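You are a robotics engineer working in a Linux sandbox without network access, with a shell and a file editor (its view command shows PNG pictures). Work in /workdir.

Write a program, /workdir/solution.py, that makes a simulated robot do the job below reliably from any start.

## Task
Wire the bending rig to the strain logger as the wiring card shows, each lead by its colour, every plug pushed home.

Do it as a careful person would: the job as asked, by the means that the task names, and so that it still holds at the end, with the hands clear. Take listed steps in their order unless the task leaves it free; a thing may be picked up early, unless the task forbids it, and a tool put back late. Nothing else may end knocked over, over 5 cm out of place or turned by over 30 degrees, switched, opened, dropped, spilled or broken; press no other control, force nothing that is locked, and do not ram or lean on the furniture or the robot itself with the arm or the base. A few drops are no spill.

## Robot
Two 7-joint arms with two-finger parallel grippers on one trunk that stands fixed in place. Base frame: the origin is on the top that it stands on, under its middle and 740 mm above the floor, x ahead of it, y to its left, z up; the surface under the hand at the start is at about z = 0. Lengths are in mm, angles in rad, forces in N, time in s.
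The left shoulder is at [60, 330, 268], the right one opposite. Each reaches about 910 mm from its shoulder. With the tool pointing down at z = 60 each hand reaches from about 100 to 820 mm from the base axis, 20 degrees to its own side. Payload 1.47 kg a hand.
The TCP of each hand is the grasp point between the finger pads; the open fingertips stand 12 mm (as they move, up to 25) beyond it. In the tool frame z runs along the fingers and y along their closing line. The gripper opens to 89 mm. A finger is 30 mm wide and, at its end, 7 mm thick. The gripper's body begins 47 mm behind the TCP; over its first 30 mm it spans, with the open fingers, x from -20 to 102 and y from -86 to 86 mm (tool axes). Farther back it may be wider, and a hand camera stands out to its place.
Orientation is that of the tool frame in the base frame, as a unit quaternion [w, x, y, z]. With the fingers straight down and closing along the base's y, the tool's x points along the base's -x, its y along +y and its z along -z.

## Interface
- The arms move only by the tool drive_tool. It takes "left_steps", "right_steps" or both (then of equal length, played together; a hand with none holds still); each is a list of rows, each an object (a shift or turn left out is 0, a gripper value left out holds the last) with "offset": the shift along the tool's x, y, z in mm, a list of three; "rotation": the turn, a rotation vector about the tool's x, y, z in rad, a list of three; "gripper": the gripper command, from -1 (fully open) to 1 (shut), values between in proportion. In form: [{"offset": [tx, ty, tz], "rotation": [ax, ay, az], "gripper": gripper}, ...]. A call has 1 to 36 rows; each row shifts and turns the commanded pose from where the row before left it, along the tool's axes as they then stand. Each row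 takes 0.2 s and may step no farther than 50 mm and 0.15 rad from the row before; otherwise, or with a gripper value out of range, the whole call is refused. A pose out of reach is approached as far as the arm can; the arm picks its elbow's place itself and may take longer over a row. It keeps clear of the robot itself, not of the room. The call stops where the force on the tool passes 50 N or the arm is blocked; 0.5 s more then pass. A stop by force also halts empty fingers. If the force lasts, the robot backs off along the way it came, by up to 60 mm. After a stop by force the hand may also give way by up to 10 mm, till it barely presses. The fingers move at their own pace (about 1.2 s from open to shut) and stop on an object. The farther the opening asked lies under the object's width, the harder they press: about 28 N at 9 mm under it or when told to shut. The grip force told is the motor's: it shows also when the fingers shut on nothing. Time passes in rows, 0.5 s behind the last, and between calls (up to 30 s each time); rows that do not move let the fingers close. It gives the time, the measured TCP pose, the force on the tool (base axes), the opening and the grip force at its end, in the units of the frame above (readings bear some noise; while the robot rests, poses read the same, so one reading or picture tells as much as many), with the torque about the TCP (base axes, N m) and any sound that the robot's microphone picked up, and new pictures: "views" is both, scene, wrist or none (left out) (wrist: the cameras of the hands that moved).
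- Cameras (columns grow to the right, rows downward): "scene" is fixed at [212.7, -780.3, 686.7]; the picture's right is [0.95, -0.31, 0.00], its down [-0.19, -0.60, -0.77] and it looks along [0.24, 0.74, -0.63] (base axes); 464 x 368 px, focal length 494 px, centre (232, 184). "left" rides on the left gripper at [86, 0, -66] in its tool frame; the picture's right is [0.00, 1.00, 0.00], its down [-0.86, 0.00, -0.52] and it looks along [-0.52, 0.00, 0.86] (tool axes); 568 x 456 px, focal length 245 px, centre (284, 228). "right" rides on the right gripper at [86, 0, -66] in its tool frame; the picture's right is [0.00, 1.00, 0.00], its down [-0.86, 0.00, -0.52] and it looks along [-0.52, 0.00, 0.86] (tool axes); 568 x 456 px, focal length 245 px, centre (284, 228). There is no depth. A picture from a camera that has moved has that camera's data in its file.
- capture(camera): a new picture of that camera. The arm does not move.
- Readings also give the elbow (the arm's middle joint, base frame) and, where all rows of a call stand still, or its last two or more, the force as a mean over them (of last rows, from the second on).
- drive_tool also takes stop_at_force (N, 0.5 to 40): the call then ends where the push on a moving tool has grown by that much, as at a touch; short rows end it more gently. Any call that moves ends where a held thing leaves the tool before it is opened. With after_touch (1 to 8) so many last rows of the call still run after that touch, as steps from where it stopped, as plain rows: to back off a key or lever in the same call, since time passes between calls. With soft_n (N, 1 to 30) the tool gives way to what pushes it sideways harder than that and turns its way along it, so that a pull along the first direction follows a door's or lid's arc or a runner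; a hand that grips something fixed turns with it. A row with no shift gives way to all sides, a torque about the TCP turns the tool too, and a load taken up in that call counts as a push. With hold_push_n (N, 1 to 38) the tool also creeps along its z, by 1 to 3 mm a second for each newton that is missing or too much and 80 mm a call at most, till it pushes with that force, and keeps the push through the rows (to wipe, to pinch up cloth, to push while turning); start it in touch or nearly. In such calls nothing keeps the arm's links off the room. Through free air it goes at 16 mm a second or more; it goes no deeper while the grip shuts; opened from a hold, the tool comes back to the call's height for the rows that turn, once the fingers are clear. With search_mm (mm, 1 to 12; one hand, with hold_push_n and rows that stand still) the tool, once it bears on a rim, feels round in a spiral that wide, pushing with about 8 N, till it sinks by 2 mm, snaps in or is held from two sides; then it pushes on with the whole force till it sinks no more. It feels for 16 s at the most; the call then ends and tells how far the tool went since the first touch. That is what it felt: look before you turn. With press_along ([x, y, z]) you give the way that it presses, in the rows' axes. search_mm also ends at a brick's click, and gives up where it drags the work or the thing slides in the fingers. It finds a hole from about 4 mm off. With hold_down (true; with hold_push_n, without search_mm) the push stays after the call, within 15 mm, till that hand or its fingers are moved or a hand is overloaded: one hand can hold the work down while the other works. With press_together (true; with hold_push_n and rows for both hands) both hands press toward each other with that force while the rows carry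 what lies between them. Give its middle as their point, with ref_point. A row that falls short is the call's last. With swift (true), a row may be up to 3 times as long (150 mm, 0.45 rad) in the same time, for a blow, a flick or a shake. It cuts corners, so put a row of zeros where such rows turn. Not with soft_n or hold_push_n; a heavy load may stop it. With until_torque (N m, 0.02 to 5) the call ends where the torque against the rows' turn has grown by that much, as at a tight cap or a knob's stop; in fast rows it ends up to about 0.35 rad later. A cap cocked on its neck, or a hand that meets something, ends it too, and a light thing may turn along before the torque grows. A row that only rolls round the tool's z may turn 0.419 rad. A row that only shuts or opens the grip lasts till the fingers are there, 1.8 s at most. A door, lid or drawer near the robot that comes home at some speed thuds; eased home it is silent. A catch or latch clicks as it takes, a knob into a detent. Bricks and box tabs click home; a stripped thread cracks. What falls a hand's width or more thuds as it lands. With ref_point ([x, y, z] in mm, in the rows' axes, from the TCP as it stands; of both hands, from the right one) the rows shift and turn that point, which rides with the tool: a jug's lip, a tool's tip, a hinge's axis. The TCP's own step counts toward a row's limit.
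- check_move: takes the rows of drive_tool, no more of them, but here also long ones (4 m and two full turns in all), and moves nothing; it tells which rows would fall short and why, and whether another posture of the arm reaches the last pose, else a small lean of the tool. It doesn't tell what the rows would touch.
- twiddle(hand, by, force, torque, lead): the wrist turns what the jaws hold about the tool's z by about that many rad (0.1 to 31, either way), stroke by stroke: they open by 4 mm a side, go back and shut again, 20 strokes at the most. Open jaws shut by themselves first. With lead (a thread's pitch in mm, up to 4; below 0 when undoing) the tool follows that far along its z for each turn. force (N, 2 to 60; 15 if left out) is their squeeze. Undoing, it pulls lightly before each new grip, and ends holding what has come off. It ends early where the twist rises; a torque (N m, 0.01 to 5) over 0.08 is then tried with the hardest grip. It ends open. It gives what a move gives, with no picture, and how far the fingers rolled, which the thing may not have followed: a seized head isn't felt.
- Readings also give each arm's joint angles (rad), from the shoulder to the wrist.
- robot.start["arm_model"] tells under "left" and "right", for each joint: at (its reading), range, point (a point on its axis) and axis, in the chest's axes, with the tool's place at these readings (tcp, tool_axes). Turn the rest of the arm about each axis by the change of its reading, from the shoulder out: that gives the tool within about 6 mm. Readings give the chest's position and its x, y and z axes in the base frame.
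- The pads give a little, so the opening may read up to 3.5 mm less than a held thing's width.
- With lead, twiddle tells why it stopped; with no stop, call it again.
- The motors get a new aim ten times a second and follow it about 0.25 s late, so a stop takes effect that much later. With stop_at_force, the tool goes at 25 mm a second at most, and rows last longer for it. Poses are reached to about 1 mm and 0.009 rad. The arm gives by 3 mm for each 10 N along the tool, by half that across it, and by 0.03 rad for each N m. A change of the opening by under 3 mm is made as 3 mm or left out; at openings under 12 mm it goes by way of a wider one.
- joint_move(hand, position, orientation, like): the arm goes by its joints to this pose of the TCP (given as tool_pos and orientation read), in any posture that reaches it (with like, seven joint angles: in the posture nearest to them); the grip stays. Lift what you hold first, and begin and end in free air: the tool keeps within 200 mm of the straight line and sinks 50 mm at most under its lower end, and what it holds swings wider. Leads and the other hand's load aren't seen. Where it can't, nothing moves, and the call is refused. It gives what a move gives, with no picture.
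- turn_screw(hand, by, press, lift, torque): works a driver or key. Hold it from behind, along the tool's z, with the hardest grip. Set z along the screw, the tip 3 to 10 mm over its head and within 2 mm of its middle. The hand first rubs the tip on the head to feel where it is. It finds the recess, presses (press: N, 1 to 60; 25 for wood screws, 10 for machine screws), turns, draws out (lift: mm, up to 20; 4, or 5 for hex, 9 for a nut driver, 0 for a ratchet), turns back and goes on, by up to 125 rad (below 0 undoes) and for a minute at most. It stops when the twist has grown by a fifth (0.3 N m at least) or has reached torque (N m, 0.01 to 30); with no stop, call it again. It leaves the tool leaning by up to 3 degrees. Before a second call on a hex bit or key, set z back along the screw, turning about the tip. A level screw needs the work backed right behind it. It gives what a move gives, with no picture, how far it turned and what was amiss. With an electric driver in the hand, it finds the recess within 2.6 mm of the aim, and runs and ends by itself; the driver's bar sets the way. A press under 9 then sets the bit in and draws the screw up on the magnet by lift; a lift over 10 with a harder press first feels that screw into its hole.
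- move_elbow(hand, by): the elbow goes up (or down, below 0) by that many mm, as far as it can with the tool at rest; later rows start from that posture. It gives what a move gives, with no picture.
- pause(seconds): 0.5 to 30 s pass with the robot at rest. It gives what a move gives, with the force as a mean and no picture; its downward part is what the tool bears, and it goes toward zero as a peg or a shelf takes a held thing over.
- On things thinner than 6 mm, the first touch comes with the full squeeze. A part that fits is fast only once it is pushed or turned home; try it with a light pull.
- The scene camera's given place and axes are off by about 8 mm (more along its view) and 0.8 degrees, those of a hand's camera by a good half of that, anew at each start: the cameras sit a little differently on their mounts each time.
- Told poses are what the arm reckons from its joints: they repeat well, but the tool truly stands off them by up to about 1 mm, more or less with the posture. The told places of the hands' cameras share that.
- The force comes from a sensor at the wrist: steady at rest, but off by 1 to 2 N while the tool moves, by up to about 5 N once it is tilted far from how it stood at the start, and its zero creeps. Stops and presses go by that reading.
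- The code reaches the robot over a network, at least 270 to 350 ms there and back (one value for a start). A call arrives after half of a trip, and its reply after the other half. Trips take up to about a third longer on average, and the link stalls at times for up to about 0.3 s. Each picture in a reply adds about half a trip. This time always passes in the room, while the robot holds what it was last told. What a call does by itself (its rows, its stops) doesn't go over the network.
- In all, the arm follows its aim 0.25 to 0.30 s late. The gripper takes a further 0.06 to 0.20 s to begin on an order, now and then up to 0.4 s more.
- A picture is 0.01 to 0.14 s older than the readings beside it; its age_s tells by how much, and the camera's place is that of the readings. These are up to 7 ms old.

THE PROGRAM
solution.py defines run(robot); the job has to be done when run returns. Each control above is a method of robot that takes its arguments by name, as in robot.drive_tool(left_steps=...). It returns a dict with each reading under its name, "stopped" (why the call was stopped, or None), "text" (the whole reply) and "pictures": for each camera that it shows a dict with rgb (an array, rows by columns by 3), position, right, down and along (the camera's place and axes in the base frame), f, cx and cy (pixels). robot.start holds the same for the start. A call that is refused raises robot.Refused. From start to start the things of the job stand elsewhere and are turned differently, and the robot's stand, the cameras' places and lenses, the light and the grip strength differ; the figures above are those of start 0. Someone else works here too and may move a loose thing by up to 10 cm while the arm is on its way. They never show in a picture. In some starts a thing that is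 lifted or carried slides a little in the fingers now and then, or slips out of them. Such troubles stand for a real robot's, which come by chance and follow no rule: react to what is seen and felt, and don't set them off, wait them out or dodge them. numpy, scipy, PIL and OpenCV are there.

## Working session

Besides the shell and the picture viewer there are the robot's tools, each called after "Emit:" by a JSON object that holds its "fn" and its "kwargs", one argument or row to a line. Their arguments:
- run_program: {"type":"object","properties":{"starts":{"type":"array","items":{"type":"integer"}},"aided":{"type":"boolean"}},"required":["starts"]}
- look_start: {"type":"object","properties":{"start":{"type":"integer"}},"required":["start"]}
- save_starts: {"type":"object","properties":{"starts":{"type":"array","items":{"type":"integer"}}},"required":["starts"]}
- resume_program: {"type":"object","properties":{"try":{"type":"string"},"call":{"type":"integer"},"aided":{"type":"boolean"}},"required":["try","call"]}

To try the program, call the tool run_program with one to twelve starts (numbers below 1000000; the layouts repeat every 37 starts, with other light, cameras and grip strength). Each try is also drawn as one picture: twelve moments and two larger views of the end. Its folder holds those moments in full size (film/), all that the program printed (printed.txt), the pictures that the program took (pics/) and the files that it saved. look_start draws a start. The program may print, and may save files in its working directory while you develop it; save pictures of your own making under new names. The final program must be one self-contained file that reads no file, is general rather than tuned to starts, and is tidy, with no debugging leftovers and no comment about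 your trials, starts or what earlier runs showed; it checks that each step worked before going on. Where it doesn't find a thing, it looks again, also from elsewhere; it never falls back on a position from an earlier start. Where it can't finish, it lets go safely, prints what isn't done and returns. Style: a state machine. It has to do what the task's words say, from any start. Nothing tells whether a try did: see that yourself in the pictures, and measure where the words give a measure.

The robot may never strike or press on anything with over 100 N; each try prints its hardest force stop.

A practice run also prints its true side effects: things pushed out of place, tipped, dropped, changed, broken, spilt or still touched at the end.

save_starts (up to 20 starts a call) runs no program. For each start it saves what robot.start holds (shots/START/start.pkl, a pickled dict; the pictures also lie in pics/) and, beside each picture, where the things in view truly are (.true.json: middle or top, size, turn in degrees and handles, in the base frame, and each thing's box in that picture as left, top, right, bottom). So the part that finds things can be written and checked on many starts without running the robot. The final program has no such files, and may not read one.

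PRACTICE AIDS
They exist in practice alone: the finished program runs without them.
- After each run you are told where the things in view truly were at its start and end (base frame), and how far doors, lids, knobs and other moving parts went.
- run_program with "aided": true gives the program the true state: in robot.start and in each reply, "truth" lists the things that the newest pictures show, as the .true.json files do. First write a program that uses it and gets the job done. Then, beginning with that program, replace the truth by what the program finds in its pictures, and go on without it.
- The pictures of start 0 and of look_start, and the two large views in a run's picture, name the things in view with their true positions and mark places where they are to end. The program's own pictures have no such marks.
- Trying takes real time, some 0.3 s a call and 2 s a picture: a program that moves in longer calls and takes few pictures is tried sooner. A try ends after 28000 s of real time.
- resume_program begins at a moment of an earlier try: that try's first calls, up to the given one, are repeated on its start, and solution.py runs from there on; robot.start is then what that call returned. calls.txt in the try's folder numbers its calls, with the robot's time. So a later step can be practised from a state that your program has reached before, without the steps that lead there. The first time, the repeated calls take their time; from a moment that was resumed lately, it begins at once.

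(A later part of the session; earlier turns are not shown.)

```bash
cd /workdir && cat parts/60_job.py | sed -n 420,620p; cat parts/dev_rec.py
```

```text
            trace('SNAG', [self.arms.force(h) for h in goals], [self.arms.pose(h).pos for h in goals])
            self.arms.call("pause", seconds=0.5)
            self.forget_lost()
            if len(self.held) == len(goals):
                self.give_back()
            return State.CARRY
        return State.INSERT

    def give_back(self):
        """Lays a lead that has caught on something back where it was taken."""
        self.haul({hand: grasp.pose.shifted(10 * UP) for hand, grasp in self.held.items()}, lowest=0)
        for grasp in list(self.held.values()):
            self.note_miss(grasp)
            self.set_down(grasp)

    def fit_to_insert(self, view, grasp):
        """Whether the right plug is held, and so that the hand can bring it to its seat."""
        seat, plug = grasp.end.seat(), grasp.plug
        hand = grasp.pose_for(seat.centre, seat.yaw, grasp.tilt).to_base(gripper_surface(14))
        colour = plug_colour(view, Plug(view.tool.to_base(plug.centre), view.tool.axes @ plug.axis))
        trace('fit', colour, self.bench.instrument_distance(hand).min())
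        return colour == grasp.end.colour and plug.centre[2] < FINGERTIP + 0.5 and self.bench.instrument_distance(hand).min() > -6

    def insert(self):
        """Checks the socket's place and the hold on the plug, feels the pin into the hole and pushes it home."""
        arms = self.arms
        self.forget_lost()
        if not self.held:
            return State.CARRY
        hand, grasp = next(iter(self.held.items()))
        end, view = grasp.end, arms.look(hand)
        expected = end.seat().centre
        located = self.locate(view, end.instrument)
        seen = held_plug(view, grasp.plug)
        trace('PIC held', end.colour, hand, 'track', located, end.seat().centre - expected, 'hold', grasp.plug.centre, 'seen', seen.centre, np.degrees(np.arcsin(seen.axis[2])), seen.score, 'gap', arms.opening(hand), dev_hold(end.colour, arms.pose(hand)))
        if seen.score > 0.38:
            grasp.plug = seen
        if np.linalg.norm(end.seat().centre - expected) > 8:
            return State.CARRY
        if not (located and self.fit_to_insert(view, grasp)):
            self.setbacks[end.colour] += 2
            return State.PUT_DOWN
        arms.heard = ""
        inward = end.instrument.inward
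        arms.move({hand: [self.before_socket(grasp, 14).at_height(arms.pose(hand).pos[2] - 10),
                          self.before_socket(grasp, 6)]}, 10)
        sank = arms.search(hand, inward, grasp.plug.along(PIN_TIP))
        tip = arms.pose(hand).to_base(grasp.plug.along(PIN_TIP)) - end.seat().along(PIN_TIP)
        gap, astray = -tip @ inward, np.linalg.norm(np.cross(tip, inward))
        trace('search', sank, 'gap', gap, 'astray', astray, arms.force(hand))
        if "snap" not in arms.heard:
            if not (sank and gap < 9 and astray < 2.5 or arms.held_sideways(hand)):
                self.setbacks[end.colour] += 1
                grasp.tries += 1
                arms.move({hand: [arms.pose(hand).shifted(-20 * inward)]}, 3)
                return State.CARRY if grasp.tries < 2 else State.PUT_DOWN
            arms.push(hand, inward, most=22, room=np.clip(gap, 3, 9) + 0.5)
        end.socketed, end.home, end.plug = True, "snap" in arms.heard, None
        trace('INSERTED', end.colour, end.hand, end.home, arms.force(hand))
        self.let_go(hand, 26)
        return State.CARRY

    def look_at_socket(self, end, aside=0):
        """A view from above the socket; None if the instrument is not to be found in it."""
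        left = end.instrument.socket_offset(end.socket) + aside
        outward = max(15 - np.degrees(wrist_room(end.hand, end.seat(), 0)), 0)
        pose = viewpoint(end.hand, -20, SIDE[end.hand] * left + outward, 140, outward, 0, end.instrument)
        view = self.look_from(end.hand, pose, 70)
        return view if self.locate(view, end.instrument) else None

    def press_home(self):
        """Presses a plug that did not snap in from behind, where it can't slide through the fingers."""
        arms, end = self.arms, self.unfinished()[0]
        hand = end.hand
        self.setbacks[end.colour] += 3
        view = self.look_at_socket(end)
        plug = view and socketed_plug(view, end.colour, end.seat())
        trace('PIC press', end.colour, hand, plug and end.gap(plug.centre))
        if not plug:
            self.judge(end)
            return State.CARRY
        axes = tool_axes(plug.yaw, GRIP_LEAN, self.bench.tilts(end, hand)[0])
        pose = Pose.placing(BOOT_GRIP_POINT, plug.centre, axes)
        self.travel({hand: pose.shifted(40 * UP)}, {hand: 24})
        steadied = None
        try:
            if not arms.feel(hand, pose, gently=0, force=6) and arms.grip(hand, 0) > 5:
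                trace('boot gap', arms.opening(hand), arms.force(hand))
                steadied = end.instrument.kind == "logger" and self.steady(OTHER[hand], end)
                arms.heard = ""
                force = arms.push(hand, plug.axis, most=37, room=end.gap(plug.centre) + 5)
                end.home = "snap" in arms.heard or force > 30 and end.gap(plug.centre) < HOME_GAP
                trace('PRESSED', end.colour, hand, end.home, force)
        finally:
            self.let_go(hand, 24)
        if steadied:
            arms.move({OTHER[hand]: [steadied]}, 15)
        return State.CARRY

    def steady(self, hand, end):
        """Holds the light logger down near that end's socket. Returns the pose to withdraw to, or None."""
        logger, side = end.instrument, SIDE[hand]
        axes = tool_axes(logger.yaw + side * np.pi / 2, deg(-38))
        for aside, depth in ((55, 65), (80, 75), (110, 85)):
            left = np.clip(logger.socket_offset(end.socket) + side * aside, -125, 125)
            pose = Pose.placing(np.array([-15, 0, FINGERTIP]), logger.point(depth, left, LOGGER_HEIGHT), axes)
            near, clear = pose.shifted(15 * UP), pose.shifted(15 * UP - 90 * axes[:, 2])
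            way = [*self.route(hand, clear), near]
            if self.arms.reaches(hand, [*way, pose]):
                self.arms.move({hand: way}, 25, {hand: 25})
                if self.arms.feel(hand, pose.shifted(-8 * UP), gently=20):
                    self.arms.hold_down(hand, 25)
                trace('STEADY', aside, self.arms.pose(hand).pos - pose.pos, self.arms.force(hand))
                return clear
        trace('NO STEADY')
        return None

    def put_down(self):
        """Lays one held plug in a free place, to be taken afresh."""
        self.forget_lost()
        if self.held:
            hand, grasp = next(iter(self.held.items()))
            try:
                if grasp.tilt is not None:
                    yaw, self.awkward = SIDE[hand] * deg(70), grasp.end
                    grasp.end.plug = Plug(grasp.end.seat().along(-120) * FLAT + PLUG_RADIUS * UP, heading(yaw))
                    grasp.pose = grasp.pose_for(grasp.end.plug.centre, yaw)
                    goal = self.clear_above(grasp.pose.shifted(self.best_shift(grasp)[0] + 55 * UP))
                    self.make_room(hand, [goal])
                    self.haul({hand: goal})
            finally:
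                self.set_down(grasp)
        return State.CARRY

    def recover(self):
        """After a move that went wrong: frees the wrists, has what is held laid down and draws the hands up."""
        for hand in HANDS:
            self.arms.free_wrist(hand)
        if self.held:
            return State.PUT_DOWN
        for hand in HANDS:
            self.rise(hand)
        if self.interruptions > MOST_INTERRUPTIONS:
            return State.FINISH
        return State.CARRY if self.bench.ends else State.FIND_INSTRUMENTS

    # ------------------------------------------------------------ the end

    def inspect(self):
        """Looks at every socket, more closely if it is not as believed, and takes up again what is amiss."""
        for hand in HANDS:
            ends = sorted((end for end in self.bench.ends if end.hand == hand), key=lambda end: end.socket)
            for group in (ends[:3], ends[3:]):
                view = self.look_at_socket(group[1])
                trace('PIC inspect', hand, bool(view))
                for end in group:
                    if not self.as_believed(view, end):
                        self.judge(end)
        for end in self.open_ends():
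            self.setbacks[end.colour] += 2
        return State.CARRY if self.open_ends() or self.unfinished() else State.FINISH

    @staticmethod
    def as_believed(view, end):
        plug = view and socketed_plug(view, end.colour, end.seat())
        trace('  seat', end.colour, end.home, plug and end.gap(plug.centre), plug and plug.score)
        return end.home and end.gap(plug.centre) < HOME_GAP if plug else not end.socketed

    def judge(self, end):
        """Settles by closer looks whether a doubtful plug is home, only started or not in its socket."""
        views = list(filter(None, (self.look_at_socket(end, aside) for aside in (-12, 12))))
        gaps = [end.gap(plug.centre) for view in views if (plug := socketed_plug(view, end.colour, end.seat()))]
        trace('judge', end.colour, end.hand, len(views), gaps)
        if views:
            end.socketed = bool(gaps)
            end.home = end.home and end.socketed and np.mean(gaps) < HOME_GAP

    def finish(self):
        if self.bench.instruments:
            self.travel({hand: viewpoint(hand, 380, 240, 290, 0, 0) for hand in HANDS})
        return None

    def report(self):
        if not self.bench.ends:
            print("Not done: no lead is plugged in, as the instruments or the wiring card could not be made out.")
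        for end in self.bench.ends:
            if not end.home:
                print(f"Not done: the {end.colour} lead is not home in socket {end.socket + 1} of the {end.instrument.kind}.")


def run(robot):
    Job(robot).run()


import pickle as _pickle, sys as _sys, time as _time, traceback as _tb
class _Rec:
    def __init__(s, robot):
        s.r=robot; s.Refused=robot.Refused; s.n={}; s.f=open('log.pkl','wb'); s.k=0
        s.start=robot.start; s.dump('start',{},robot.start); s.truth=robot.start.get('truth')
    def dump(s,name,kw,r):
        r=dict(r); pics={}
        for c,p in (r.get('pictures') or {}).items():
            pics[c]={k:v for k,v in p.items() if k!='rgb'}; pics[c]['idx']=s.n.get(c,0); s.n[c]=s.n.get(c,0)+1
        r['pictures']=pics; _pickle.dump((name,kw,r),s.f); s.f.flush()
    def __getattr__(s,name):
        def f(**kw):
            s.k+=1
            if s.__dict__.get('t',0)>1900: raise SystemError('dev time cap')
            try: r=getattr(s.r,name)(**kw)
            except s.Refused as e:
                s.dump(name,kw,{'refused':str(e)}); trace('REFUSED',name,str(e)[:200]); raise
            s.dump(name,kw,r); s.truth=r.get('truth',s.truth); s.t=r.get('time',s.__dict__.get('t',0))
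            if r.get('heard'): trace('heard',r['heard'])
            st=r.get('stopped')
            if st and 'as much as was asked' not in st and 'sank and bears' not in st: trace('STOP',st[:130])
            return r
        return f
_REC=[None]; _OUT=[None]
def trace(*a):
    np.set_printoptions(precision=1,suppress=True,linewidth=200)
    r=_REC[0]
    print('[%d %.0f]'%(r.k,r.__dict__.get('t',0)),*[round(float(v),2) if isinstance(v,(float,np.floating)) else v for v in a],file=_OUT[0],flush=True)
def dev_save(job):
    _pickle.dump((job.arms.mounts,{h:i.place for h,i in job.bench.instruments.items()}),open('cal.pkl','wb'))
def dev_hold(colour,pose):
    T=[t for t in _REC[0].truth or [] if t['name']==colour+' plug']
    if not T: return ''
    t=min(T,key=lambda t:np.linalg.norm(pose.pos-t['centre']))
    return 'TRUE %s %s'%(pose.to_tool(t['centre'])+[1.5,0,0],t['tilt'])
_run=run
def run(robot):
    _OUT[0]=open('out.txt','w'); _REC[0]=_Rec(robot); t=_time.time()
    try: _run(_REC[0])
    except Exception: trace('CRASH',_tb.format_exc()); print('CRASH',_tb.format_exc()[-300:])
    trace('END real %.0f cpu %.0f'%(_time.time()-t,_time.process_time()))
```

```bash
cd /workdir && cat parts/45_bench.py parts/50_arms.py
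```

```text
# ---------------------------------------------------------------- planning

GRIP_LEAN = deg(4)                              # keeps the hand's body off the logger
GRIP_POINT = np.array([-7.0, 0.0, 20.0])        # where the barrel's middle sits in the fingers
BOOT_GRIP_POINT = np.array([-32.5, 0.0, 18.0])  # the same, when they hold the boot behind it
CORD_SPAN = 500.0                               # the farthest that a lead's plugs may be drawn apart
CRUISE_HEIGHT = 110.0
GRIP_WIDTH = {"barrel": 2 * PLUG_RADIUS, "ends": 2 * BARREL_END, "cord": 2 * CORD_RADIUS}


@dataclass(eq=False)
class End:
    """One end of a lead and the socket that it belongs in."""
    colour: str
    instrument: Instrument
    socket: int
    hand: str               # the one on the instrument's side
    socketed: bool = False  # its pin is in the socket
    home: bool = False      # and it is pushed all the way
    plug: Plug = None       # where it was last seen lying

    def seat(self):
        inward = self.instrument.inward
        return Plug(self.instrument.socket(self.socket) - BARREL_END * inward, inward)

    def gap(self, centre):
        """How far a plug with its middle there is from being home."""
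        return (self.seat().centre - centre) @ self.instrument.inward


@dataclass(eq=False)
class Grasp:
    """A hold on a plug's barrel, on the barrel's two ends or on the cord behind it."""
    end: End
    kind: str
    hand: str
    pose: Pose
    opening: float
    cost: float
    plug: Plug = None       # in the tool frame, once it is held
    tilt: float = None      # of the hand about the plug, at the socket
    tries: int = 0          # to find the hole

    @property
    def spot(self):
        return self.pose.to_base(FINGERTIP * UP) * FLAT

    def pose_for(self, centre, yaw, tilt=0.0):
        """The pose that puts the held plug there, level."""
        lean = np.arctan2(self.plug.axis[2], -self.plug.axis[0])
        return Pose.placing(self.plug.centre, centre, tool_axes(yaw, lean, tilt))


def wrist_turn(hand, yaw):
    """The tool's yaw, counted from the middle of what that wrist can turn."""
    return wrap(yaw - SIDE[hand] * np.pi / 2)


def shoulder_distance(hand, points):
    return np.hypot(points[..., 0] - SHOULDER[0], points[..., 1] - SIDE[hand] * SHOULDER[1])


def comfortable(hand, pose):
    """Whether the pose is well clear of the arm's joint limits and of its own column."""
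    wrist, camera = shoulder_distance(hand, pose.to_base([(0, 0, -150), (100, 0, -80)]))
    return 180 < wrist < 720 and camera > 115 and abs(wrist_turn(hand, pose.yaw)) < deg(112)


def wrist_room(hand, seat, tilt):
    """About how far the last joint is from its stop, which it meets when the hand points away from the shoulder."""
    bearing = np.arctan2(seat.centre[1] - SIDE[hand] * SHOULDER[1], seat.centre[0] - SHOULDER[0])
    return SIDE[hand] * (seat.yaw - bearing - 2 * tilt)


def level_distance(points, line):
    """From each point to the nearest point of a line, as seen from above."""
    return np.linalg.norm(points[..., None, :2] - line[:, :2], axis=-1).min(axis=-1, initial=999)


class Bench:
    """What is known of the things on the table, and the choice of grasps and places among them."""

    def __init__(self):
        self.instruments = {}
        self.ends = []
        self.views = []
        self.missed = []    # grasps that did not work

    def lead(self, colour):
        return [end for end in self.ends if end.colour == colour]

    def partner(self, end):
        return next(other for other in self.lead(end.colour) if other is not end)

    def seated(self, but=None):
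        return [end.seat() for end in self.ends if end.socketed and end is not but]

    def lying(self, but):
        return [end.plug for end in self.ends if end.plug and end is not but]

    def free_sockets(self, instrument):
        return [end.socket for end in self.ends if end.instrument is instrument and not end.socketed]

    def solids(self):
        return ([block for each in self.instruments.values() for block in each.corners()]
                + [plug.corners() for plug in self.seated()])

    def in_place(self, instrument):
        """Whether any of the latest views shows the instrument's labels or its plugs where they should be."""
        ends = [end for end in self.ends if end.instrument is instrument and end.socketed]
        return any(track(view, replace(instrument), self.free_sockets(instrument))
                   or 2 * sum(bool(socketed_plug(view, end.colour, end.seat())) for end in ends) > len(ends)
                   for view in self.views)

    def arch(self, colour):
        """Points along the bow that a lead makes in front of the instruments once both its plugs are in."""
        a, b = (end.seat() for end in self.lead(colour))
        t = np.linspace(0, 1, 50)
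        blend = np.column_stack([(1 - t) ** 3, 3 * t * (1 - t) ** 2, 3 * t * t * (1 - t), t ** 3])
        for reach in range(40, 400, 10):
            bow = blend @ [*a.along([-BOOT_END, -reach]), *b.along([-reach, -BOOT_END])]
            if np.linalg.norm(np.diff(bow, axis=0), axis=1).sum() > CORD_LENGTH - 10:
                break
        return np.array([a.centre, *bow, b.centre])

    def arches(self, *coming):
        """The bows of the finished leads and of those in the coming colours."""
        return np.reshape([self.arch(colour) for colour in COLOURS
                           if colour in coming or all(end.socketed for end in self.lead(colour))], (-1, 3))

    def covered_by(self, colour):
        """The ends of other leads whose plugs would be hard to get at under that finished lead."""
        arch = self.arch(colour)
        return [end for end in self.ends if end.plug and end.colour != colour and level_distance(end.plug.centre, arch)
                < 36 + 2 * max(72 - self.instrument_distance(end.plug.centre), 0)]

    def instrument_distance(self, points):
        return np.min([each.distance(points) for each in self.instruments.values()], axis=0, initial=999)

    @staticmethod
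    def plug_clearance(pose, opening, plugs):
        if not plugs:
            return 999.0
        stations, radii = np.array([(-22, 4), (-10, 7.5), (-3, 7), (3, 7), (10, 7.5), (21, 1.5), (27, 1.5)]).T
        points = pose.to_tool([plug.along(stations) for plug in plugs])
        return min((block_distance(points, low, high) - radii).min() for low, high in gripper_blocks(opening))

    def clearance(self, pose, opening, but=None):
        """The room between the hand and all that is fixed: the instruments and the plugs in them."""
        return min(self.instrument_distance(pose.to_base(gripper_surface(round(opening)))).min(),
                   self.plug_clearance(pose, opening, self.seated(but)))

    def tilts(self, end, hand):
        """Tilts of the hand at that end's socket, the best for its wrist and the other instrument's corner first."""
        seat = end.seat()

        def cost(tilt):
            pose = Pose.placing(GRIP_POINT, seat.along(-6), tool_axes(seat.yaw, GRIP_LEAN, tilt))
            lacking = max(4 - self.clearance(pose, 26, but=end), 0)
            return abs(tilt) + 2 * max(deg(22) - wrist_room(hand, seat, tilt), 0) + 0.3 * lacking

        return sorted(deg(np.arange(-25, 26, 5)), key=cost)

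    # ------------------------------------------------------------ grasps

    def other_leads(self, colour, points):
        """Whether every view that shows a point has a lead of another colour there."""
        taken, shown = np.ones(points.shape[:-1], bool), np.zeros(points.shape[:-1], bool)
        for view in self.views:
            visible = view.sample(view.unhidden, points) > 0.99
            taken &= (view.sample(view.other_leads[colour], points) > 0.3) | ~visible
            shown |= visible
        return taken & shown

    def clutter(self, colour, footprints):
        """For each footprint, the shares of it with other cords on the table and in the air."""
        points = footprints[:, :, None] * FLAT + np.outer([3, 14, 22, 30, 38, 46], UP)
        taken = self.other_leads(colour, points)
        return taken[..., 0].mean(axis=1), taken[..., 1:].any(axis=-1).mean(axis=1)

    def rated(self, end, kind, options):
        """The options (hand, pose, opening, cost) that have room, as grasps, the best first."""
        grasps = []
        for hand, pose, opening, cost in options:
            if not comfortable(hand, pose) or min(self.clearance(pose.shifted(lift * UP), opening)
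                                                  for lift in (0, 15, 30)) < 4:
                continue
            between = np.linspace(-opening / 2, opening / 2, 8)
            under = np.outer([-1, 1], opening / 2 + np.linspace(1, 7, 4)).ravel()
            low, high = self.clutter(end.colour, pose.to_base(
                [[(x, y, FINGERTIP) for x in np.linspace(-15, 15, 11) for y in strip] for strip in (between, under)]))
            crowding = max(2 - self.plug_clearance(pose, opening, self.lying(but=end)), 0)
            cost += low @ {"barrel": (6, 4), "ends": (0.5, 0.5), "cord": (25, 10)}[kind] + high @ (10, 4) + 0.5 * crowding
            cost += 2 * sum(miss.kind == kind and np.linalg.norm(miss.pose.pos - pose.pos) < 20 for miss in self.missed)
            grasps.append(Grasp(end, kind, hand, pose, opening, cost))
        return sorted(grasps, key=lambda grasp: grasp.cost)

    def barrel_grasps(self, end):
        """Grasps from which the plug can be pushed in: across the barrel, the camera behind it."""
        axes = tool_axes(end.plug.yaw, GRIP_LEAN)
        return self.rated(end, "barrel", [
            (hand, Pose.placing(GRIP_POINT + [along, aside, 0], end.plug.centre, axes), opening,
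             cost + 0.1 * abs(along) + 1.5 * (hand != end.hand))
            for hand in HANDS for along in (0, -4)
            for opening, aside, cost in ((26, 0, 0), (23, 1.5, 0.1), (23, -1.5, 0.1), (20, 0, 0.3))])

    def end_grasps(self, end):
        """Grasps along the plug, for which the hand needs little room beside it."""
        return self.rated(end, "ends", [
            (hand, Pose.placing(np.array([aside, 0, FINGERTIP + 1]), end.plug.centre,
                                tool_axes(end.plug.yaw + way * np.pi / 2, deg(lean))), 42,
             1 + 0.03 * abs(lean) + 0.05 * abs(aside) + (hand != end.hand))
            for hand in HANDS for way in (1, -1) for lean in (0, 12, 24, -12) for aside in (0, -6)])

    def cord_grasps(self, end):
        """Pinches of the cord where it shows plainly."""
        traces = [follow_cord(view, end.colour, end.plug, 320) for view in self.views]
        points, shown = max(traces, key=lambda found: found[1].mean() + found[1][:10].mean())
        options = []
        for k in range(5, len(points) - 3, 2):
            if shown[k - 3:k + 4].min() > 0.45 and shown[:k].mean() > 0.5:
                run = points[k - 3] - points[k + 3]
                middle = points[k - 2:k + 3].mean(axis=0) * FLAT
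                options += [(hand, Pose.placing(FINGERTIP * UP, middle, tool_axes(np.arctan2(run[1], run[0]) + flip)),
                             18, 2 + 0.02 * k + 0.3 * (hand != end.hand)) for hand in HANDS for flip in (0, np.pi)]
        return self.rated(end, "cord", options)

    # ------------------------------------------------------------ places

    def place_costs(self, end, centres, yaws, arches):
        """How awkward it would be to take that end's plug by its barrel in each of these places."""
        centres = centres * FLAT + PLUG_RADIUS * UP
        cameras = centres - 95 * heading(yaws) + 65 * UP
        spots = np.array([(a, b) for a in np.linspace(-27, 15, 8) for b in np.linspace(-22, 22, 11)])
        low, high = self.clutter(end.colour, centres[:, None] + spots[:, :1] * heading(yaws)[:, None]
                                 + spots[:, 1:] * leftward(yaws)[:, None])
        shortfalls = [2 * (85 - self.instrument_distance(centres)), 2 * (45 - self.instrument_distance(cameras)),
                      210 - shoulder_distance(end.hand, centres), 0.3 * (170 - centres[:, 0]),
                      -0.5 * SIDE[end.hand] * centres[:, 1], 46 - level_distance(centres, arches),
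                      *(2 * (32 - plug.distance(centres)) for plug in self.lying(but=end))]
        return np.maximum(shortfalls, 0).sum(axis=0) + 90 * low + 120 * high

    def dangers(self, end, centres):
        """How near these places are to where no grasp gets: an instrument's foot, the arm's column, the table's edge."""
        return np.maximum([3 * (28 - self.instrument_distance(centres)), 150 - shoulder_distance(end.hand, centres),
                           3 * (np.abs(centres[:, 1]) - 475)], 0).sum(axis=0)

    @staticmethod
    def outcomes(plug, spot, moves):
        """Where a plug comes to lie, and how turned, for each move of a spot on its lead; and how far it is pushed.

        A short piece of cord is stiff. A long one draws the plug straight after it, and buckles when pushed.
        """
        start = plug.centre * FLAT
        length = np.linalg.norm(start - spot)
        stiff = np.clip((200 - length) / 140, 0, 1)
        trail = start - spot - moves
        pulled = np.maximum(np.linalg.norm(trail, axis=1) - length, 0)
        pushed = np.maximum(length - np.linalg.norm(trail, axis=1), 0) * (1 - stiff)
        limp = (stiff - 1) * pulled[:, None] * unit(trail) + 0.6 * np.outer(pushed, unit(start - spot))
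        pointing = plug.axis + (1 - stiff) * pulled[:, None] / 60 * unit(trail)
        return start + stiff * moves + limp, np.arctan2(pointing[:, 1], pointing[:, 0]), pushed

    def best_shift(self, grasp, target, arches):
        """The move of a grasp on a lead that leaves the target's plug in the best place, and that place's cost."""
        moves = np.array([length * heading(deg(way)) for length in (*range(24, 120, 10), *range(120, 220, 20))
                          for way in range(0, 360, 15)])
        costs = 0.14 * np.linalg.norm(moves, axis=1) + 25 * self.crosses_arch(grasp, moves)
        for end in self.lead(target.colour):
            if end.plug:
                centres, yaws, pushed = self.outcomes(end.plug, grasp.spot, moves)
                awkward = self.place_costs(end, centres, yaws, arches)
                costs += awkward if end is target else 0.4 * np.minimum(awkward, 30)
                costs += 0.15 * pushed + self.dangers(end, centres)
            elif end.socketed:
                spare = CORD_SPAN - 30 - np.linalg.norm(grasp.spot - target.plug.centre)
                spans = np.linalg.norm(grasp.spot + [0 * UP, *moves] - end.seat().centre, axis=1)
                costs[spans[1:] > max(spare, spans[0])] = np.inf
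        for k in np.argsort(costs)[:np.isfinite(costs).sum()]:
            if all(comfortable(grasp.hand, pose) and self.clearance(pose, grasp.opening) > 4
                   for pose in grasp.pose.steps_to(grasp.pose.shifted(moves[k]), 30)):
                return moves[k], costs[k]
        return 0 * UP, np.inf

    def crosses_arch(self, grasp, moves):
        """Whether the fingers would sweep a finished lead on each of these moves."""
        ways = grasp.spot + np.multiply.outer(np.linspace(0.2, 1, 9), moves)
        return level_distance(ways, self.arches()).min(axis=0) < 30


# ---------------------------------------------------------------- the arms

class Interrupted(Exception):
    """A move did not run as planned."""


def grip_command(opening):
    return float(np.clip(1 - 2 * opening / FULL_OPENING, -1, 1))


class Arms:
    """The robot's controls in terms of poses, with its latest readings."""

    MOST_ROWS = 36

    def __init__(self, robot):
        self.robot = robot
        self.readings = dict(robot.start)
        self.mounts = {hand: np.zeros(6) for hand in HANDS}
        self.heard = ""

    def call(self, control, **arguments):
        reply = getattr(self.robot, control)(**arguments)
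        self.readings.update(reply)
        self.heard += str(reply.get("heard") or "")
        return reply

    def pose(self, hand):
        w, x, y, z = self.readings[hand + "_orientation"]
        return Pose(np.array(self.readings[hand + "_tool_pos"], float), Rotation.from_quat([x, y, z, w]).as_matrix())

    def force(self, hand):
        return np.array(self.readings[hand + "_ft_force"], float)

    def opening(self, hand):
        return self.readings[hand + "_finger_gap"]

    def rows(self, ways, stride, swing=0.14):
        """Rows that take each hand through its poses, all hands reaching theirs together."""
        last = {hand: self.pose(hand) for hand in ways}
        rows = {hand: [] for hand in ways}
        for goals in zip(*ways.values()):
            count = max(len(last[hand].steps_to(goal, stride, swing)) for hand, goal in zip(ways, goals))
            for hand, goal in zip(ways, goals):
                for pose in last[hand].steps_to(goal, stride, swing, count):
                    rotation = Rotation.from_matrix(last[hand].axes.T @ pose.axes).as_rotvec()
                    rows[hand].append({"offset": last[hand].to_tool(pose.pos).tolist(), "rotation": rotation.tolist()})
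                    last[hand] = pose
        return rows

    def drive(self, rows, **options):
        """Plays the rows of one hand or both; returns why they were stopped, or None."""
        for first in range(0, max(map(len, rows.values())), self.MOST_ROWS):
            steps = {hand + "_steps": each[first:first + self.MOST_ROWS] for hand, each in rows.items()}
            stopped = self.call("drive_tool", **steps, **options)["stopped"]
            if stopped:
                return stopped
        return None

    def move(self, ways, stride=35.0, openings=None, **options):
        """A move through free air."""
        rows = self.rows(ways, stride)
        for hand, opening in (openings or {}).items():
            rows[hand][0]["gripper"] = grip_command(opening)
        stopped = self.drive(rows, **options)
        if stopped or any(np.linalg.norm(self.pose(hand).pos - way[-1].pos) > 8 for hand, way in ways.items()):
            trace('INTERRUPTED', stopped or [l for l in self.readings["text"].split('\n') if 'out of reach' in l])
            raise Interrupted(stopped or "the arm fell short")

    def feel(self, hand, goal, gently, force=4.0):
        """Moves toward goal till something is touched, the last stretch gently; True if it was."""
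        start = self.pose(hand)
        gap = goal.pos - start.pos
        stretch = unit(gap) * min(gently, np.linalg.norm(gap))
        rows = self.rows({hand: [goal.shifted(-stretch)]}, 5.0)[hand]
        count = int(np.linalg.norm(stretch) / 1.5) + 1
        return bool(self.drive({hand: rows + [{"offset": (stretch @ goal.axes / count).tolist()}] * count},
                               stop_at_force=force))

    def search(self, hand, way, tip):
        """Feels for a hole with the tip of the held thing, pushing lightly; True if the tip sank in."""
        stopped = self.drive({hand: [{}] * 3}, hold_push_n=7, search_mm=6, ref_point=tip.tolist(),
                             press_along=(way @ self.pose(hand).axes).tolist())
        return "sank" in str(stopped)

    def held_sideways(self, hand):
        """Whether the held thing resists a nudge to either side, as a pin in a hole does."""
        forces = []
        for nudge in (2.5, -5.0, 2.5):
            self.drive({hand: [{"offset": [0, nudge, 0]}, {}]})
            forces.append(self.force(hand))
        trace('nudge', forces[0] - forces[1])
        return np.linalg.norm(forces[0] - forces[1]) > 3

    def hold_down(self, hand, force):
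        """Presses on what the hand stands on, till the hand is next moved."""
        self.drive({hand: [{}] * 8}, hold_push_n=force, hold_down=True, press_along=(-UP @ self.pose(hand).axes).tolist())

    def push(self, hand, way, most, room):
        """Pushes harder step by step, till a snap is heard, the force is at its most or the room is used up.

        The arm sags as it pushes, so each step also rises, and gives way to what is felt from the side.
        """
        start, aim, force = self.pose(hand).pos, np.zeros(3), np.zeros(3)
        for _ in range(14):
            step = 2.5 * way + 0.8 * UP + np.clip(0.2 * (force - (force @ way) * way), -1, 1)
            stopped = self.drive({hand: [{"offset": (step @ self.pose(hand).axes / 2).tolist()}] * 2 + [{}]})
            force, went = self.force(hand), self.pose(hand).pos - start
            aim = went if stopped else aim + step
            trace('  step', went @ way, force @ np.column_stack([way, np.cross(UP, way), UP]))
            if stopped or "snap" in self.heard or -force @ way > most or went @ way > room:
                break
        self.drive({hand: [{"offset": ((went - aim) @ self.pose(hand).axes / 3).tolist()}] * 3})
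        return -force @ way

    def reaches(self, hand, way):
        rows = self.rows({hand: way}, 500.0, 1.5)[hand]
        return "would fall short" not in self.robot.check_move(**{hand + "_steps": rows})["text"]

    def grip(self, hand, opening):
        self.drive({hand: [{"gripper": grip_command(opening)}, {}]})
        return self.opening(hand)

    def look(self, hand):
        picture = self.call("capture", camera=hand)["pictures"][hand]
        return View(picture, self.pose(hand), self.opening(hand), self.mounts[hand])

    def raise_elbow(self, hand):
        if self.readings[hand + "_elbow"][2] < 440:
            trace('elbow', hand, self.readings[hand + "_elbow"])
            self.call("move_elbow", hand=hand, by=540 - self.readings[hand + "_elbow"][2])
            trace('elbow', hand, self.readings[hand + "_elbow"])

    def free_wrist(self, hand):
        """Turns the hand a little if its last joint is at a stop, where the arm would stick."""
        angle = self.readings[hand + "_joint angles"][6]
        if abs(angle) > 2.95:
            self.drive({hand: [{"rotation": [0, 0, -0.05 * float(np.sign(angle))]}] * 5})
            trace('free wrist', angle, self.readings[hand + "_joint angles"][6])

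    def unwind(self, hand, goal):
        """Goes to goal in the posture that leaves the wrist room to turn outward."""
        x, y, z, w = Rotation.from_matrix(goal.axes).as_quat().tolist()
        self.call("joint_move", hand=hand, position=goal.pos.tolist(), orientation=[w, x, y, z],
                  like=[0.9, -0.6, -0.3, 2.4, -0.2, 1.2, -2.2])
```

```bash
cd /workdir && cat lg.sh; grep -n 'STEADY\|PRESSED\|INTERRUPTED\|HOOKED\|CAUGHT\|nudge\|relocated\|STOP\|SNAG\|LOST\|REFUSED\|judge' runs/020_start3/out.txt | cut -c1-190
```

```text
#!/bin/bash
# lg.sh run from to [exclude regex]
awk -F'[][ ]' -v a=$2 -v b=$3 '$2>=a && $2<=b' runs/$1/out.txt | grep -v "PIC survey\|STATE\|  step\|heard snap\|\] fit \|${4:-XXXX}" | sed 's/the readings are from.*//; s/the commanded.*//; s/array//g; s/  */ /g' | cut -c1-${W:-170}
126:[179 369] STOP stopped in row 2 (left hand): the force on the tool passed its limit at 50 N (the readings are from after the stop); the commanded
140:[198 410] STEADY 55 [ 3.7  0.4 -0.8] [-2.7  3.3 23.3]
151:[208 425] PRESSED yellow right True 28.13
152:[211 431] INTERRUPTED []
237:[301 615] PRESSED white left True 26.45
242:[312 639] STEADY 55 [ 1.6  0.7 -0.9] [-6.7  7.1 24.4]
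250:[319 650] PRESSED white right True 20.1
251:[322 656] INTERRUPTED []
311:[385 788] PRESSED green left True 14.93
316:[396 814] STEADY 55 [ 3.5 -0.4 -0.8] [-1.8  1.2 23.3]
330:[410 836] PRESSED green right False 40.05
331:[413 842] INTERRUPTED []
337:[425 876] STEADY 55 [ 3.6 -0.8 -0.8] [-2.9  2.2 24.3]
348:[436 893] PRESSED green right True 37.08
349:[439 899] INTERRUPTED []
401:[499 1036] STEADY 55 [ 3.8 -1.9 -0.9] [-3.8  2.6 25.9]
413:[510 1053] PRESSED blue right True 38.97
414:[513 1059] INTERRUPTED []
479:[593 1242] STEADY 55 [ 1.7 -0.3 -0.8] [-5.1  6.2 24.6]
489:[602 1256] PRESSED orange right True 23.99
490:[605 1262] INTERRUPTED []
560:[698 1462] STEADY 55 [ 3.3 -0.3 -1. ] [-4.6  2.2 23.6]
571:[708 1477] PRESSED red right True 24.49
572:[711 1483] INTERRUPTED []
588:[725 1516] judge green right 2 [np.float64(2.9999999999999716), np.float64(3.2500000000000164)]
598:[736 1543] STEADY 55 [ 4.8 -0.9 -0.8] [-0.4  1.1 25. ]
611:[749 1563] PRESSED green right False 38.87
612:[752 1569] INTERRUPTED []
618:[764 1603] STEADY 55 [ 4.1 -1.4 -0.8] [-0.9  0.7 23.4]
630:[776 1622] PRESSED green right False 37.49
631:[779 1627] INTERRUPTED []
647:[793 1660] judge green right 2 [np.float64(1.999999999999992), np.float64(1.999999999999992)]
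```

```bash
cd /workdir && sed -n '108,156p;280,352p' runs/020_start3/out.txt | cut -c1-220
```

```text
[160 322] PIC close yellow right [(array([ 0.6, -0.2]), 0, 85)]
[162 329] down yellow right barrel cost 0.0 touched True off [ 0.   0.6 -0.4] [-0.3  0.6  1.1]
[164 332] gap 13.9 [0.  0.1 0. ] 27.0
[165 333] STATE CARRY
[166 333] tilt yellow left -10.0 [-10.  -5. -15.]
[167 333] tilt yellow right 0.0 [ 0. -5.  5.]
[168 346] STATE INSERT
[169 346] PIC held yellow left track True [-0.1 -0.1  0. ] hold [-6.9  0.  20.9] seen [-6.6 -0.  21.4] 3.62 0.59 gap 13.9 TRUE [-5.9  0.4 20.8] 90
[169 346] fit yellow 6.09
[171 357] search True gap 4.26 astray 0.48 [-0.6 -0.1  0.2]
[172 358]   step 0.1 [-3.8 -1.2  0.7]
[173 360]   step 0.2 [-8.4 -0.8  1.8]
[174 362]   step 0.91 [-12.5  -1.7   3.5]
[175 363]   step 1.71 [-14.6  -1.6   0.8]
[176 365]   step 1.91 [-18.9  -1.    0.9]
[177 366]   step 3.2 [-19.4  -1.1  -0.9]
[178 368] heard snap
[178 368]   step 6.12 [-14.8   0.6 -10.4]
[179 369] STOP stopped in row 2 (left hand): the force on the tool passed its limit at 50 N (the readings are from after the stop); the commanded
[179 369] INSERTED yellow left True [-0.1 -0.3 -1.4]
[181 372] STATE CARRY
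[182 374] STATE INSERT
[183 374] PIC held yellow right track True [ 0.1 -0.   0. ] hold [-7.7 -0.  20.5] seen [-7.6  0.1 20.8] 2.96 0.62 gap 13.9 TRUE [-8.   0.4 20.2] 90
[183 374] fit yellow 1.3
[185 383] search True gap 4.86 astray 0.36 [-1.6  0.3  0.8]
[185 383] FORCED
[186 384]   step 0.0 [-5.  -0.3  2.1]
[187 386] INSERTED yellow right False [-0.7  0.5 -0.1]
[189 389] STATE CARRY
[189 389] STATE PRESS_HOME
[191 391] PIC press yellow right 4.75
[194 399] boot gap 7.9 [ 0.2 -0.5  0.4]
[198 410] STEADY 55 [ 3.7  0.4 -0.8] [-2.7  3.3 23.3]
[199 411]   step 0.04 [-3.4  0.7  0.3]
[200 413]   step 0.02 [-9.7 -0.9  0.9]
[201 414]   step 0.77 [-12.9  -0.7   0.3]
[202 416]   step 1.34 [-16.4   0.7   0.2]
[203 418]   step 1.71 [-20.7   0.1  -0.1]
[204 419]   step 1.81 [-24.7  -0.2   0. ]
[205 421]   step 1.92 [-29.7   0.7  -0.3]
[206 422]   step 2.79 [-31.2   2.   -2.7]
[207 424] heard snap
[207 424]   step 7.22 [-28.1   1.2  -3.6]
[208 425] PRESSED yellow right True 28.13
[211 431] INTERRUPTED []
[211 431] STATE RECOVER
[213 440] STATE CARRY
[213 440] STATE SURVEY
[215 444] PIC survey
[351 725] search True gap 3.67 astray 0.53 [-0.7 -0.3  0.2]
[352 726]   step 0.1 [-4.3 -1.3  0. ]
[353 728]   step 0.29 [-10.5  -0.5   3.4]
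[354 729]   step 0.9 [-11.8  -1.4   0.4]
[355 731]   step 1.2 [-16.9  -1.2   3.2]
[356 732]   step 1.3 [-20.3  -0.7   1.4]
[357 734]   step 1.5 [-23.6  -2.4   1. ]
[358 736] INSERTED green left False [-2.6  0.2  0.3]
[360 739] STATE CARRY
[361 740] STATE INSERT
[362 740] PIC held green right track True [ 0.8 -0.1  0. ] hold [-7.  -0.  20.8] seen [-6.8  0.7 20.3] 3.7 0.49 gap 13.9 TRUE [-7.4  0.1 20. ] 90
[362 740] fit green 1.35
[364 753] search True gap 6.57 astray 0.54 [-1.  -0.7 -0.2]
[365 754]   step 0.12 [-3.5 -0.1 -0.9]
[366 756]   step 0.43 [-8.  -0.6  0.5]
[367 757]   step 0.88 [-10.1  -0.1  -0.6]
[368 759]   step 1.55 [-13.   -0.1  -1.6]
[369 760]   step 2.35 [-16.7  -2.6   0.5]
[370 762]   step 2.7 [-19.5  -0.5  -1.3]
[371 763]   step 3.39 [-22.2  -1.1  -0.5]
[372 765] INSERTED green right False [-1.8  1.4 -2.8]
[374 768] STATE CARRY
[374 768] STATE PRESS_HOME
[376 770] PIC press green left 3.25
[379 779] boot gap 7.7 [0.2 0.2 0.1]
[380 780]   step 0.11 [-6.1 -0.2  1.1]
[381 782]   step 0.21 [-8.8 -0.5  1.1]
[382 783]   step 0.41 [-11.6  -1.4   0.2]
[383 785]   step 2.21 [-13.4  -1.   -0.3]
[384 786] heard snap
[384 786]   step 4.21 [-14.9  -1.   -0.7]
[385 788] PRESSED green left True 14.93
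[387 791] STATE CARRY
[387 791] STATE PRESS_HOME
[389 793] PIC press green right 3.25
[392 801] boot gap 7.9 [-0.3  0.6  0.1]
[396 814] STEADY 55 [ 3.5 -0.4 -0.8] [-1.8  1.2 23.3]
[397 816]   step 0.16 [-3.6  0.   0.2]
[398 817]   step 0.22 [-9.3 -2.   0.9]
[399 818]   step 0.29 [-13.2  -0.4   0.2]
[400 820]   step 0.33 [-15.6  -0.2  -0.7]
[401 822]   step 0.43 [-20.   -0.9   0.2]
[402 823]   step 0.77 [-22.9  -0.5  -0.6]
[403 825]   step 1.69 [-25.   -0.6  -0.4]
[404 826]   step 2.0 [-28.6   0.5  -1.7]
[405 828]   step 2.99 [-30.4  -0.8  -0.7]
[406 829]   step 3.97 [-32.5  -0.5  -2.6]
[407 831]   step 4.4 [-36.   -0.8  -1.5]
[408 832]   step 7.24 [-36.1   0.1  -3.6]
[409 834]   step 7.34 [-40.1  -0.4  -2.3]
[410 836] PRESSED green right False 40.05
[413 842] INTERRUPTED []
[413 842] STATE RECOVER
[415 850] STATE CARRY
[415 850] STATE PRESS_HOME
[418 856] PIC press green right 0.25
[421 864] boot gap 8.4 [0.4 0.1 0. ]
[425 876] STEADY 55 [ 3.6 -0.8 -0.8] [-2.9  2.2 24.3]
[426 878]   step 0.02 [-3.6  0.1  0. ]
[427 879]   step 0.12 [-8.6 -0.9  0.3]
[428 881]   step 0.0 [-10.8  -0.3   0. ]
[429 882]   step 0.12 [-15.   -0.3  -0.3]
[430 884]   step 0.2 [-19.5  -0.2  -0.9]
[431 885]   step 0.33 [-23.3  -2.3   0.1]
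[432 887]   step 0.45 [-27.4  -1.1  -0.4]
[433 888]   step 0.82 [-30.3  -1.4   0.1]
[434 890]   step 1.02 [-33.1  -1.3  -0.7]
[435 891]   step 1.37 [-37.1  -1.7  -1.7]
[436 893] PRESSED green right True 37.08
[439 899] INTERRUPTED []
[439 899] STATE RECOVER
[441 907] STATE CARRY
[441 907] STATE SURVEY
```

```bash
cd /workdir && sed -n '385,415p;572,660p' runs/020_start3/out.txt | cut -c1-220
```

```text
[477 984] STATE INSERT
[478 984] PIC held blue right track True [-0.1  0.2  0. ] hold [-6.7 -0.  20.4] seen [-6.6  0.6 20.5] 3.7 0.51 gap 13.9 TRUE [-6.7  0.4 20.5] 90
[478 984] fit blue 1.2
[480 999] search True gap 4.78 astray 0.11 [-0.5  1.  -0.1]
[481 1001]   step 0.1 [-3.5  0.9 -1.4]
[482 1003]   step 0.18 [-10.   -2.1   1.9]
[483 1004]   step 0.41 [-12.   -0.3  -0.4]
[484 1006]   step 0.9 [-16.    0.2  -1.3]
[485 1007]   step 2.0 [-19.8  -2.1   1. ]
[486 1009]   step 2.14 [-20.8  -0.2  -1.5]
[487 1010]   step 2.26 [-26.8  -1.3   0.8]
[488 1012] INSERTED blue right False [-2.4  1.1 -0.2]
[490 1015] STATE CARRY
[490 1015] STATE PRESS_HOME
[492 1017] PIC press blue right 2.75
[495 1024] boot gap 8.4 [-0.9 -1.3 -0.1]
[499 1036] STEADY 55 [ 3.8 -1.9 -0.9] [-3.8  2.6 25.9]
[500 1038]   step 0.12 [-3.3  0.3 -0.2]
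[501 1039]   step 0.24 [-8.9 -0.4  0.2]
[502 1041]   step 0.29 [-12.4  -1.4  -0.1]
[503 1042]   step 0.33 [-17.7  -0.7   1. ]
[504 1044]   step 0.45 [-20.4   0.1  -0.3]
[505 1045]   step 0.77 [-24.9   0.2  -0.4]
[506 1047]   step 0.86 [-28.5  -1.4  -0.7]
[507 1049]   step 1.47 [-32.3  -0.6  -0.2]
[508 1050]   step 1.59 [-36.2   0.1  -1.2]
[509 1052]   step 1.8 [-39.    1.   -2.9]
[510 1053] heard snap
[510 1053] PRESSED blue right True 38.97
[513 1059] INTERRUPTED []
[513 1059] STATE RECOVER
[711 1483] INTERRUPTED []
[711 1483] STATE RECOVER
[713 1491] STATE CARRY
[713 1491] STATE SURVEY
[713 1491] STATE INSPECT
[716 1500] PIC inspect left True
[716 1500]   seat green True -0.25 0.6
[716 1500]   seat red True 0.25 0.8
[716 1500]   seat yellow True -0.25 0.82
[718 1503] PIC inspect left True
[718 1503]   seat blue True -0.25 0.79
[718 1503]   seat white True -0.0 0.73
[718 1503]   seat orange True -0.25 0.84
[721 1511] PIC inspect right True
[721 1511]   seat red True -0.25 0.79
[721 1511]   seat green True 3.0 0.72
[725 1516] judge green right 2 [np.float64(2.9999999999999716), np.float64(3.2500000000000164)]
[725 1516]   seat blue True 0.25 0.76
[727 1519] PIC inspect right True
[727 1519]   seat yellow True -0.0 0.74
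[727 1519]   seat orange True 0.25 0.82
[727 1519]   seat white True 0.5 0.55
[727 1519] STATE CARRY
[727 1519] STATE PRESS_HOME
[729 1522] PIC press green right 3.0
[732 1530] boot gap 7.9 [-0.4 -0.3 -0.3]
[736 1543] STEADY 55 [ 4.8 -0.9 -0.8] [-0.4  1.1 25. ]
[737 1545]   step 0.02 [-3.5 -0.9 -0.6]
[738 1546]   step 0.12 [-9.1 -1.9  0.1]
[739 1548]   step 0.22 [-11.9  -1.9  -0.6]
[740 1549]   step 0.31 [-16.6  -1.3  -0.4]
[741 1551]   step 0.53 [-19.3  -0.9  -0.6]
[742 1552]   step 2.06 [-21.8  -1.2  -1. ]
[743 1554]   step 2.16 [-25.2  -1.8  -0.6]
[744 1556]   step 2.26 [-29.4  -2.4  -0.8]
[745 1557]   step 2.96 [-30.9  -1.   -0.5]
[746 1559]   step 4.65 [-32.4  -0.9  -2.5]
[747 1560]   step 4.87 [-36.5  -1.8  -1. ]
[748 1562]   step 5.08 [-38.9  -1.8  -1.9]
[749 1563] PRESSED green right False 38.87
[752 1569] INTERRUPTED []
[752 1569] STATE RECOVER
[754 1577] STATE CARRY
[754 1577] STATE PRESS_HOME
[757 1584] PIC press green right 2.0
[760 1591] boot gap 7.9 [-1.1 -1.7 -0.3]
[764 1603] STEADY 55 [ 4.1 -1.4 -0.8] [-0.9  0.7 23.4]
[765 1605]   step 0.1 [-3.6 -1.  -0.3]
[766 1606]   step 0.12 [-8.6 -2.1  0.3]
[767 1608]   step 0.22 [-13.1  -2.8   0. ]
[768 1609]   step 0.47 [-15.1  -1.2  -0.8]
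[769 1611]   step 0.59 [-20.3  -2.3   0.1]
[770 1612]   step 0.69 [-23.   -2.   -0.4]
[771 1614]   step 0.79 [-27.4  -2.   -0.3]
[772 1616]   step 1.54 [-29.2  -1.   -0.4]
[773 1617]   step 2.61 [-31.1  -0.8  -2.1]
[774 1619]   step 4.01 [-33.5  -2.2  -0.7]
[775 1620]   step 4.22 [-37.5  -2.   -1.4]
[776 1622] PRESSED green right False 37.49
[779 1627] INTERRUPTED []
[779 1627] STATE RECOVER
[781 1636] STATE CARRY
[781 1636] STATE SURVEY
[781 1636] STATE INSPECT
[783 1640] PIC inspect left True
[783 1640]   seat green True -0.5 0.59
[783 1640]   seat red True 0.25 0.8
[783 1640]   seat yellow True -0.25 0.8
[786 1647] PIC inspect left True
[786 1647]   seat blue True -0.25 0.74
[786 1647]   seat white True 0.0 0.73
[786 1647]   seat orange True -0.25 0.81
[789 1655] PIC inspect right True
[789 1655]   seat red True -0.75 0.75
[789 1655]   seat green False 2.0 0.71
[793 1660] judge green right 2 [np.float64(1.999999999999992), np.float64(1.999999999999992)]
[793 1660]   seat blue True -0.5 0.76
[795 1663] PIC inspect right True
[795 1663]   seat yellow True 0.25 0.81
[795 1663]   seat orange True 0.25 0.8
[795 1663]   seat white True 0.5 0.61
[795 1663] STATE FINISH
[796 1666] END real 2812 cpu 46
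```

```bash
cd /workdir && cat parts/10_geometry.py; ls runs/020_start3 runs/020_start3/film
```

```text
import itertools
from collections import Counter
from dataclasses import dataclass, replace
from enum import Enum, auto
from functools import cached_property, lru_cache

import cv2
import numpy as np
from scipy.optimize import least_squares
from scipy.spatial.transform import Rotation

# Lengths are in mm, forces in N and angles in rad; deg() marks the exceptions.
deg = np.radians
UP = np.array([0.0, 0.0, 1.0])
FLAT = np.array([1.0, 1.0, 0.0])
HANDS = ("left", "right")
SIDE = {"left": 1.0, "right": -1.0}
OTHER = {"left": "right", "right": "left"}

SHOULDER = (60.0, 330.0)
FOOT_RADIUS = 72.0      # of the column under each shoulder
FINGERTIP = 25.2        # from the TCP to the tips of the nearly shut fingers
FULL_OPENING = 89.0

SOCKETS = 6             # in one level row on the front of each instrument
SOCKET_PITCH = 44.0
SOCKET_HEIGHT = 40.0
LABEL_HEIGHT = 57.0
RING_RADIUS = 7.0
HOLE_RADIUS = 2.5

PLUG_RADIUS = 7.0       # a plug, measured from the middle of its barrel
BARREL_END = 15.2
PIN_TIP = 28.3
BOOT_END = 25.5
CORD_RADIUS = 2.0
CORD_LENGTH = 470.0

LOGGER_HEIGHT = 111.0
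# Solid blocks of the instruments: (depth from, depth to, half width, height).
BLOCKS = {
    "rig": ((0, 115, 146, 69), (30, 90, 140, 118), (29, 115, 18, 183)),
    "logger": ((0, 122, 151, LOGGER_HEIGHT),),
}


# ---------------------------------------------------------------- geometry

def heading(yaw):
    return np.stack([np.cos(yaw), np.sin(yaw), np.zeros_like(yaw)], axis=-1)


def leftward(yaw):
    return heading(yaw + np.pi / 2)


def wrap(angle):
    return (angle + np.pi) % (2 * np.pi) - np.pi


def turn(vector):
    return Rotation.from_rotvec(vector).as_matrix()


def unit(vectors):
    return vectors / np.maximum(np.linalg.norm(vectors, axis=-1, keepdims=True), 1e-9)


def tool_axes(yaw, lean=0.0, tilt=0.0):
    """Fingers down and hand camera looking toward yaw; lean swings the fingertips that way, tilt to the right."""
    z = np.sin(lean) * heading(yaw) - np.cos(lean) * UP
    y = leftward(yaw)
    return turn(-tilt * heading(yaw)) @ np.column_stack([np.cross(y, z), y, z])


@dataclass
class Pose:
    """A pose of the tool in the base frame."""
    pos: np.ndarray
    axes: np.ndarray

    @staticmethod
    def placing(tool_point, target, axes):
        return Pose(np.asarray(target, float) - axes @ tool_point, axes)

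    def to_base(self, points):
        return np.asarray(points) @ self.axes.T + self.pos

    def to_tool(self, points):
        return (np.asarray(points) - self.pos) @ self.axes

    def shifted(self, by):
        return Pose(self.pos + by, self.axes)

    def at_height(self, z):
        return Pose(np.array([self.pos[0], self.pos[1], z]), self.axes)

    @property
    def yaw(self):
        return np.arctan2(-self.axes[0, 1], self.axes[1, 1])

    def steps_to(self, goal, stride, swing=0.14, fewest=1):
        """Evenly spaced poses on the straight way to goal, which is the last of them."""
        rotation = Rotation.from_matrix(self.axes.T @ goal.axes).as_rotvec()
        shift = goal.pos - self.pos
        count = int(np.ceil(max(np.linalg.norm(shift) / stride, np.linalg.norm(rotation) / swing, fewest)))
        return [Pose(self.pos + shift * k / count, self.axes @ turn(rotation * k / count))
                for k in range(1, count + 1)]


@dataclass(eq=False)
class Instrument:
    """The rig or the logger: the middle of its front and the way that plugs go in."""
    kind: str
    place: np.ndarray           # x, y, yaw
    labels: np.ndarray = None   # pictures of the print over the sockets

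    @property
    def yaw(self):
        return self.place[2]

    @property
    def inward(self):
        return heading(self.yaw)

    def point(self, depth, left, height):
        depth, left, height = (np.asarray(v, float)[..., None] for v in (depth, left, height))
        return np.r_[self.place[:2], 0] + depth * self.inward + left * leftward(self.yaw) + height * UP

    @staticmethod
    def socket_offset(index):
        return ((SOCKETS - 1) / 2 - np.asarray(index)) * SOCKET_PITCH

    def socket(self, index):
        """Sockets count from the left, as one faces the front."""
        return self.point(0, self.socket_offset(index), SOCKET_HEIGHT)

    def local(self, points):
        return (points - np.r_[self.place[:2], 0]) @ np.column_stack([self.inward, leftward(self.yaw), UP])

    def corners(self):
        return [np.array([self.point(*c) for c in itertools.product((near, far), (-half, half), (0, top))])
                for near, far, half, top in BLOCKS[self.kind]]

    def distance(self, points):
        q = self.local(points)
        return np.min([block_distance(q, (near, -half, -50), (far, half, top))
                       for near, far, half, top in BLOCKS[self.kind]], axis=0)


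def block_distance(points, low, high):
    """Signed distance from an axis-aligned block."""
    beyond = np.maximum(np.asarray(low) - points, points - np.asarray(high))
    return np.linalg.norm(np.maximum(beyond, 0), axis=-1) + np.minimum(beyond.max(axis=-1), 0)


def gripper_blocks(opening):
    """The hand as (low, high) blocks in the tool frame: fingers, linkage, body, camera."""
    half = opening / 2
    drawn_back = 13.0 * (max(opening - 25, 0) / (FULL_OPENING - 25)) ** 2
    width = 55 + 0.35 * opening
    blocks = []
    for reach, thickness, start, end in ((15.2, 7, 17, FINGERTIP), (16, 14.3, -15, 17),
                                         (16, 20, -23, -15), (16, 29, -36, -23)):
        for inner in (half, -half - thickness):
            blocks.append(((-reach, inner, start - drawn_back), (reach, inner + thickness, end - drawn_back)))
    return blocks + [((-17, -width, -47), (17, width, -35)), ((-25, -width, -77), (25, width, -47)),
                     ((-42, -width, -260), (42, width, -77)), ((42, -22, -115), (104, 22, -50))]


@lru_cache(maxsize=None)
def gripper_surface(opening):
    """Points all over the hand's blocks, in the tool frame."""
    faces = []
    for low, high in gripper_blocks(opening):
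        ticks = [np.linspace(a, b, int((b - a) / 9) + 2) for a, b in zip(low, high)]
        points = np.stack(np.meshgrid(*ticks), axis=-1).reshape(-1, 3)
        faces.append(points[((points == low) | (points == high)).any(axis=1)])
    return np.concatenate(faces)
runs/020_start3:
cal.pkl
calls.txt
film
film.png
log.pkl
out.txt
pics
printed.txt
solution.py

runs/020_start3/film:
00_0s.png
01_52s.png
02_99s.png
03_150s.png
04_244s.png
05_384s.png
06_596s.png
07_777s.png
08_961s.png
09_1123s.png
10_1389s.png
11_1667s.png
```

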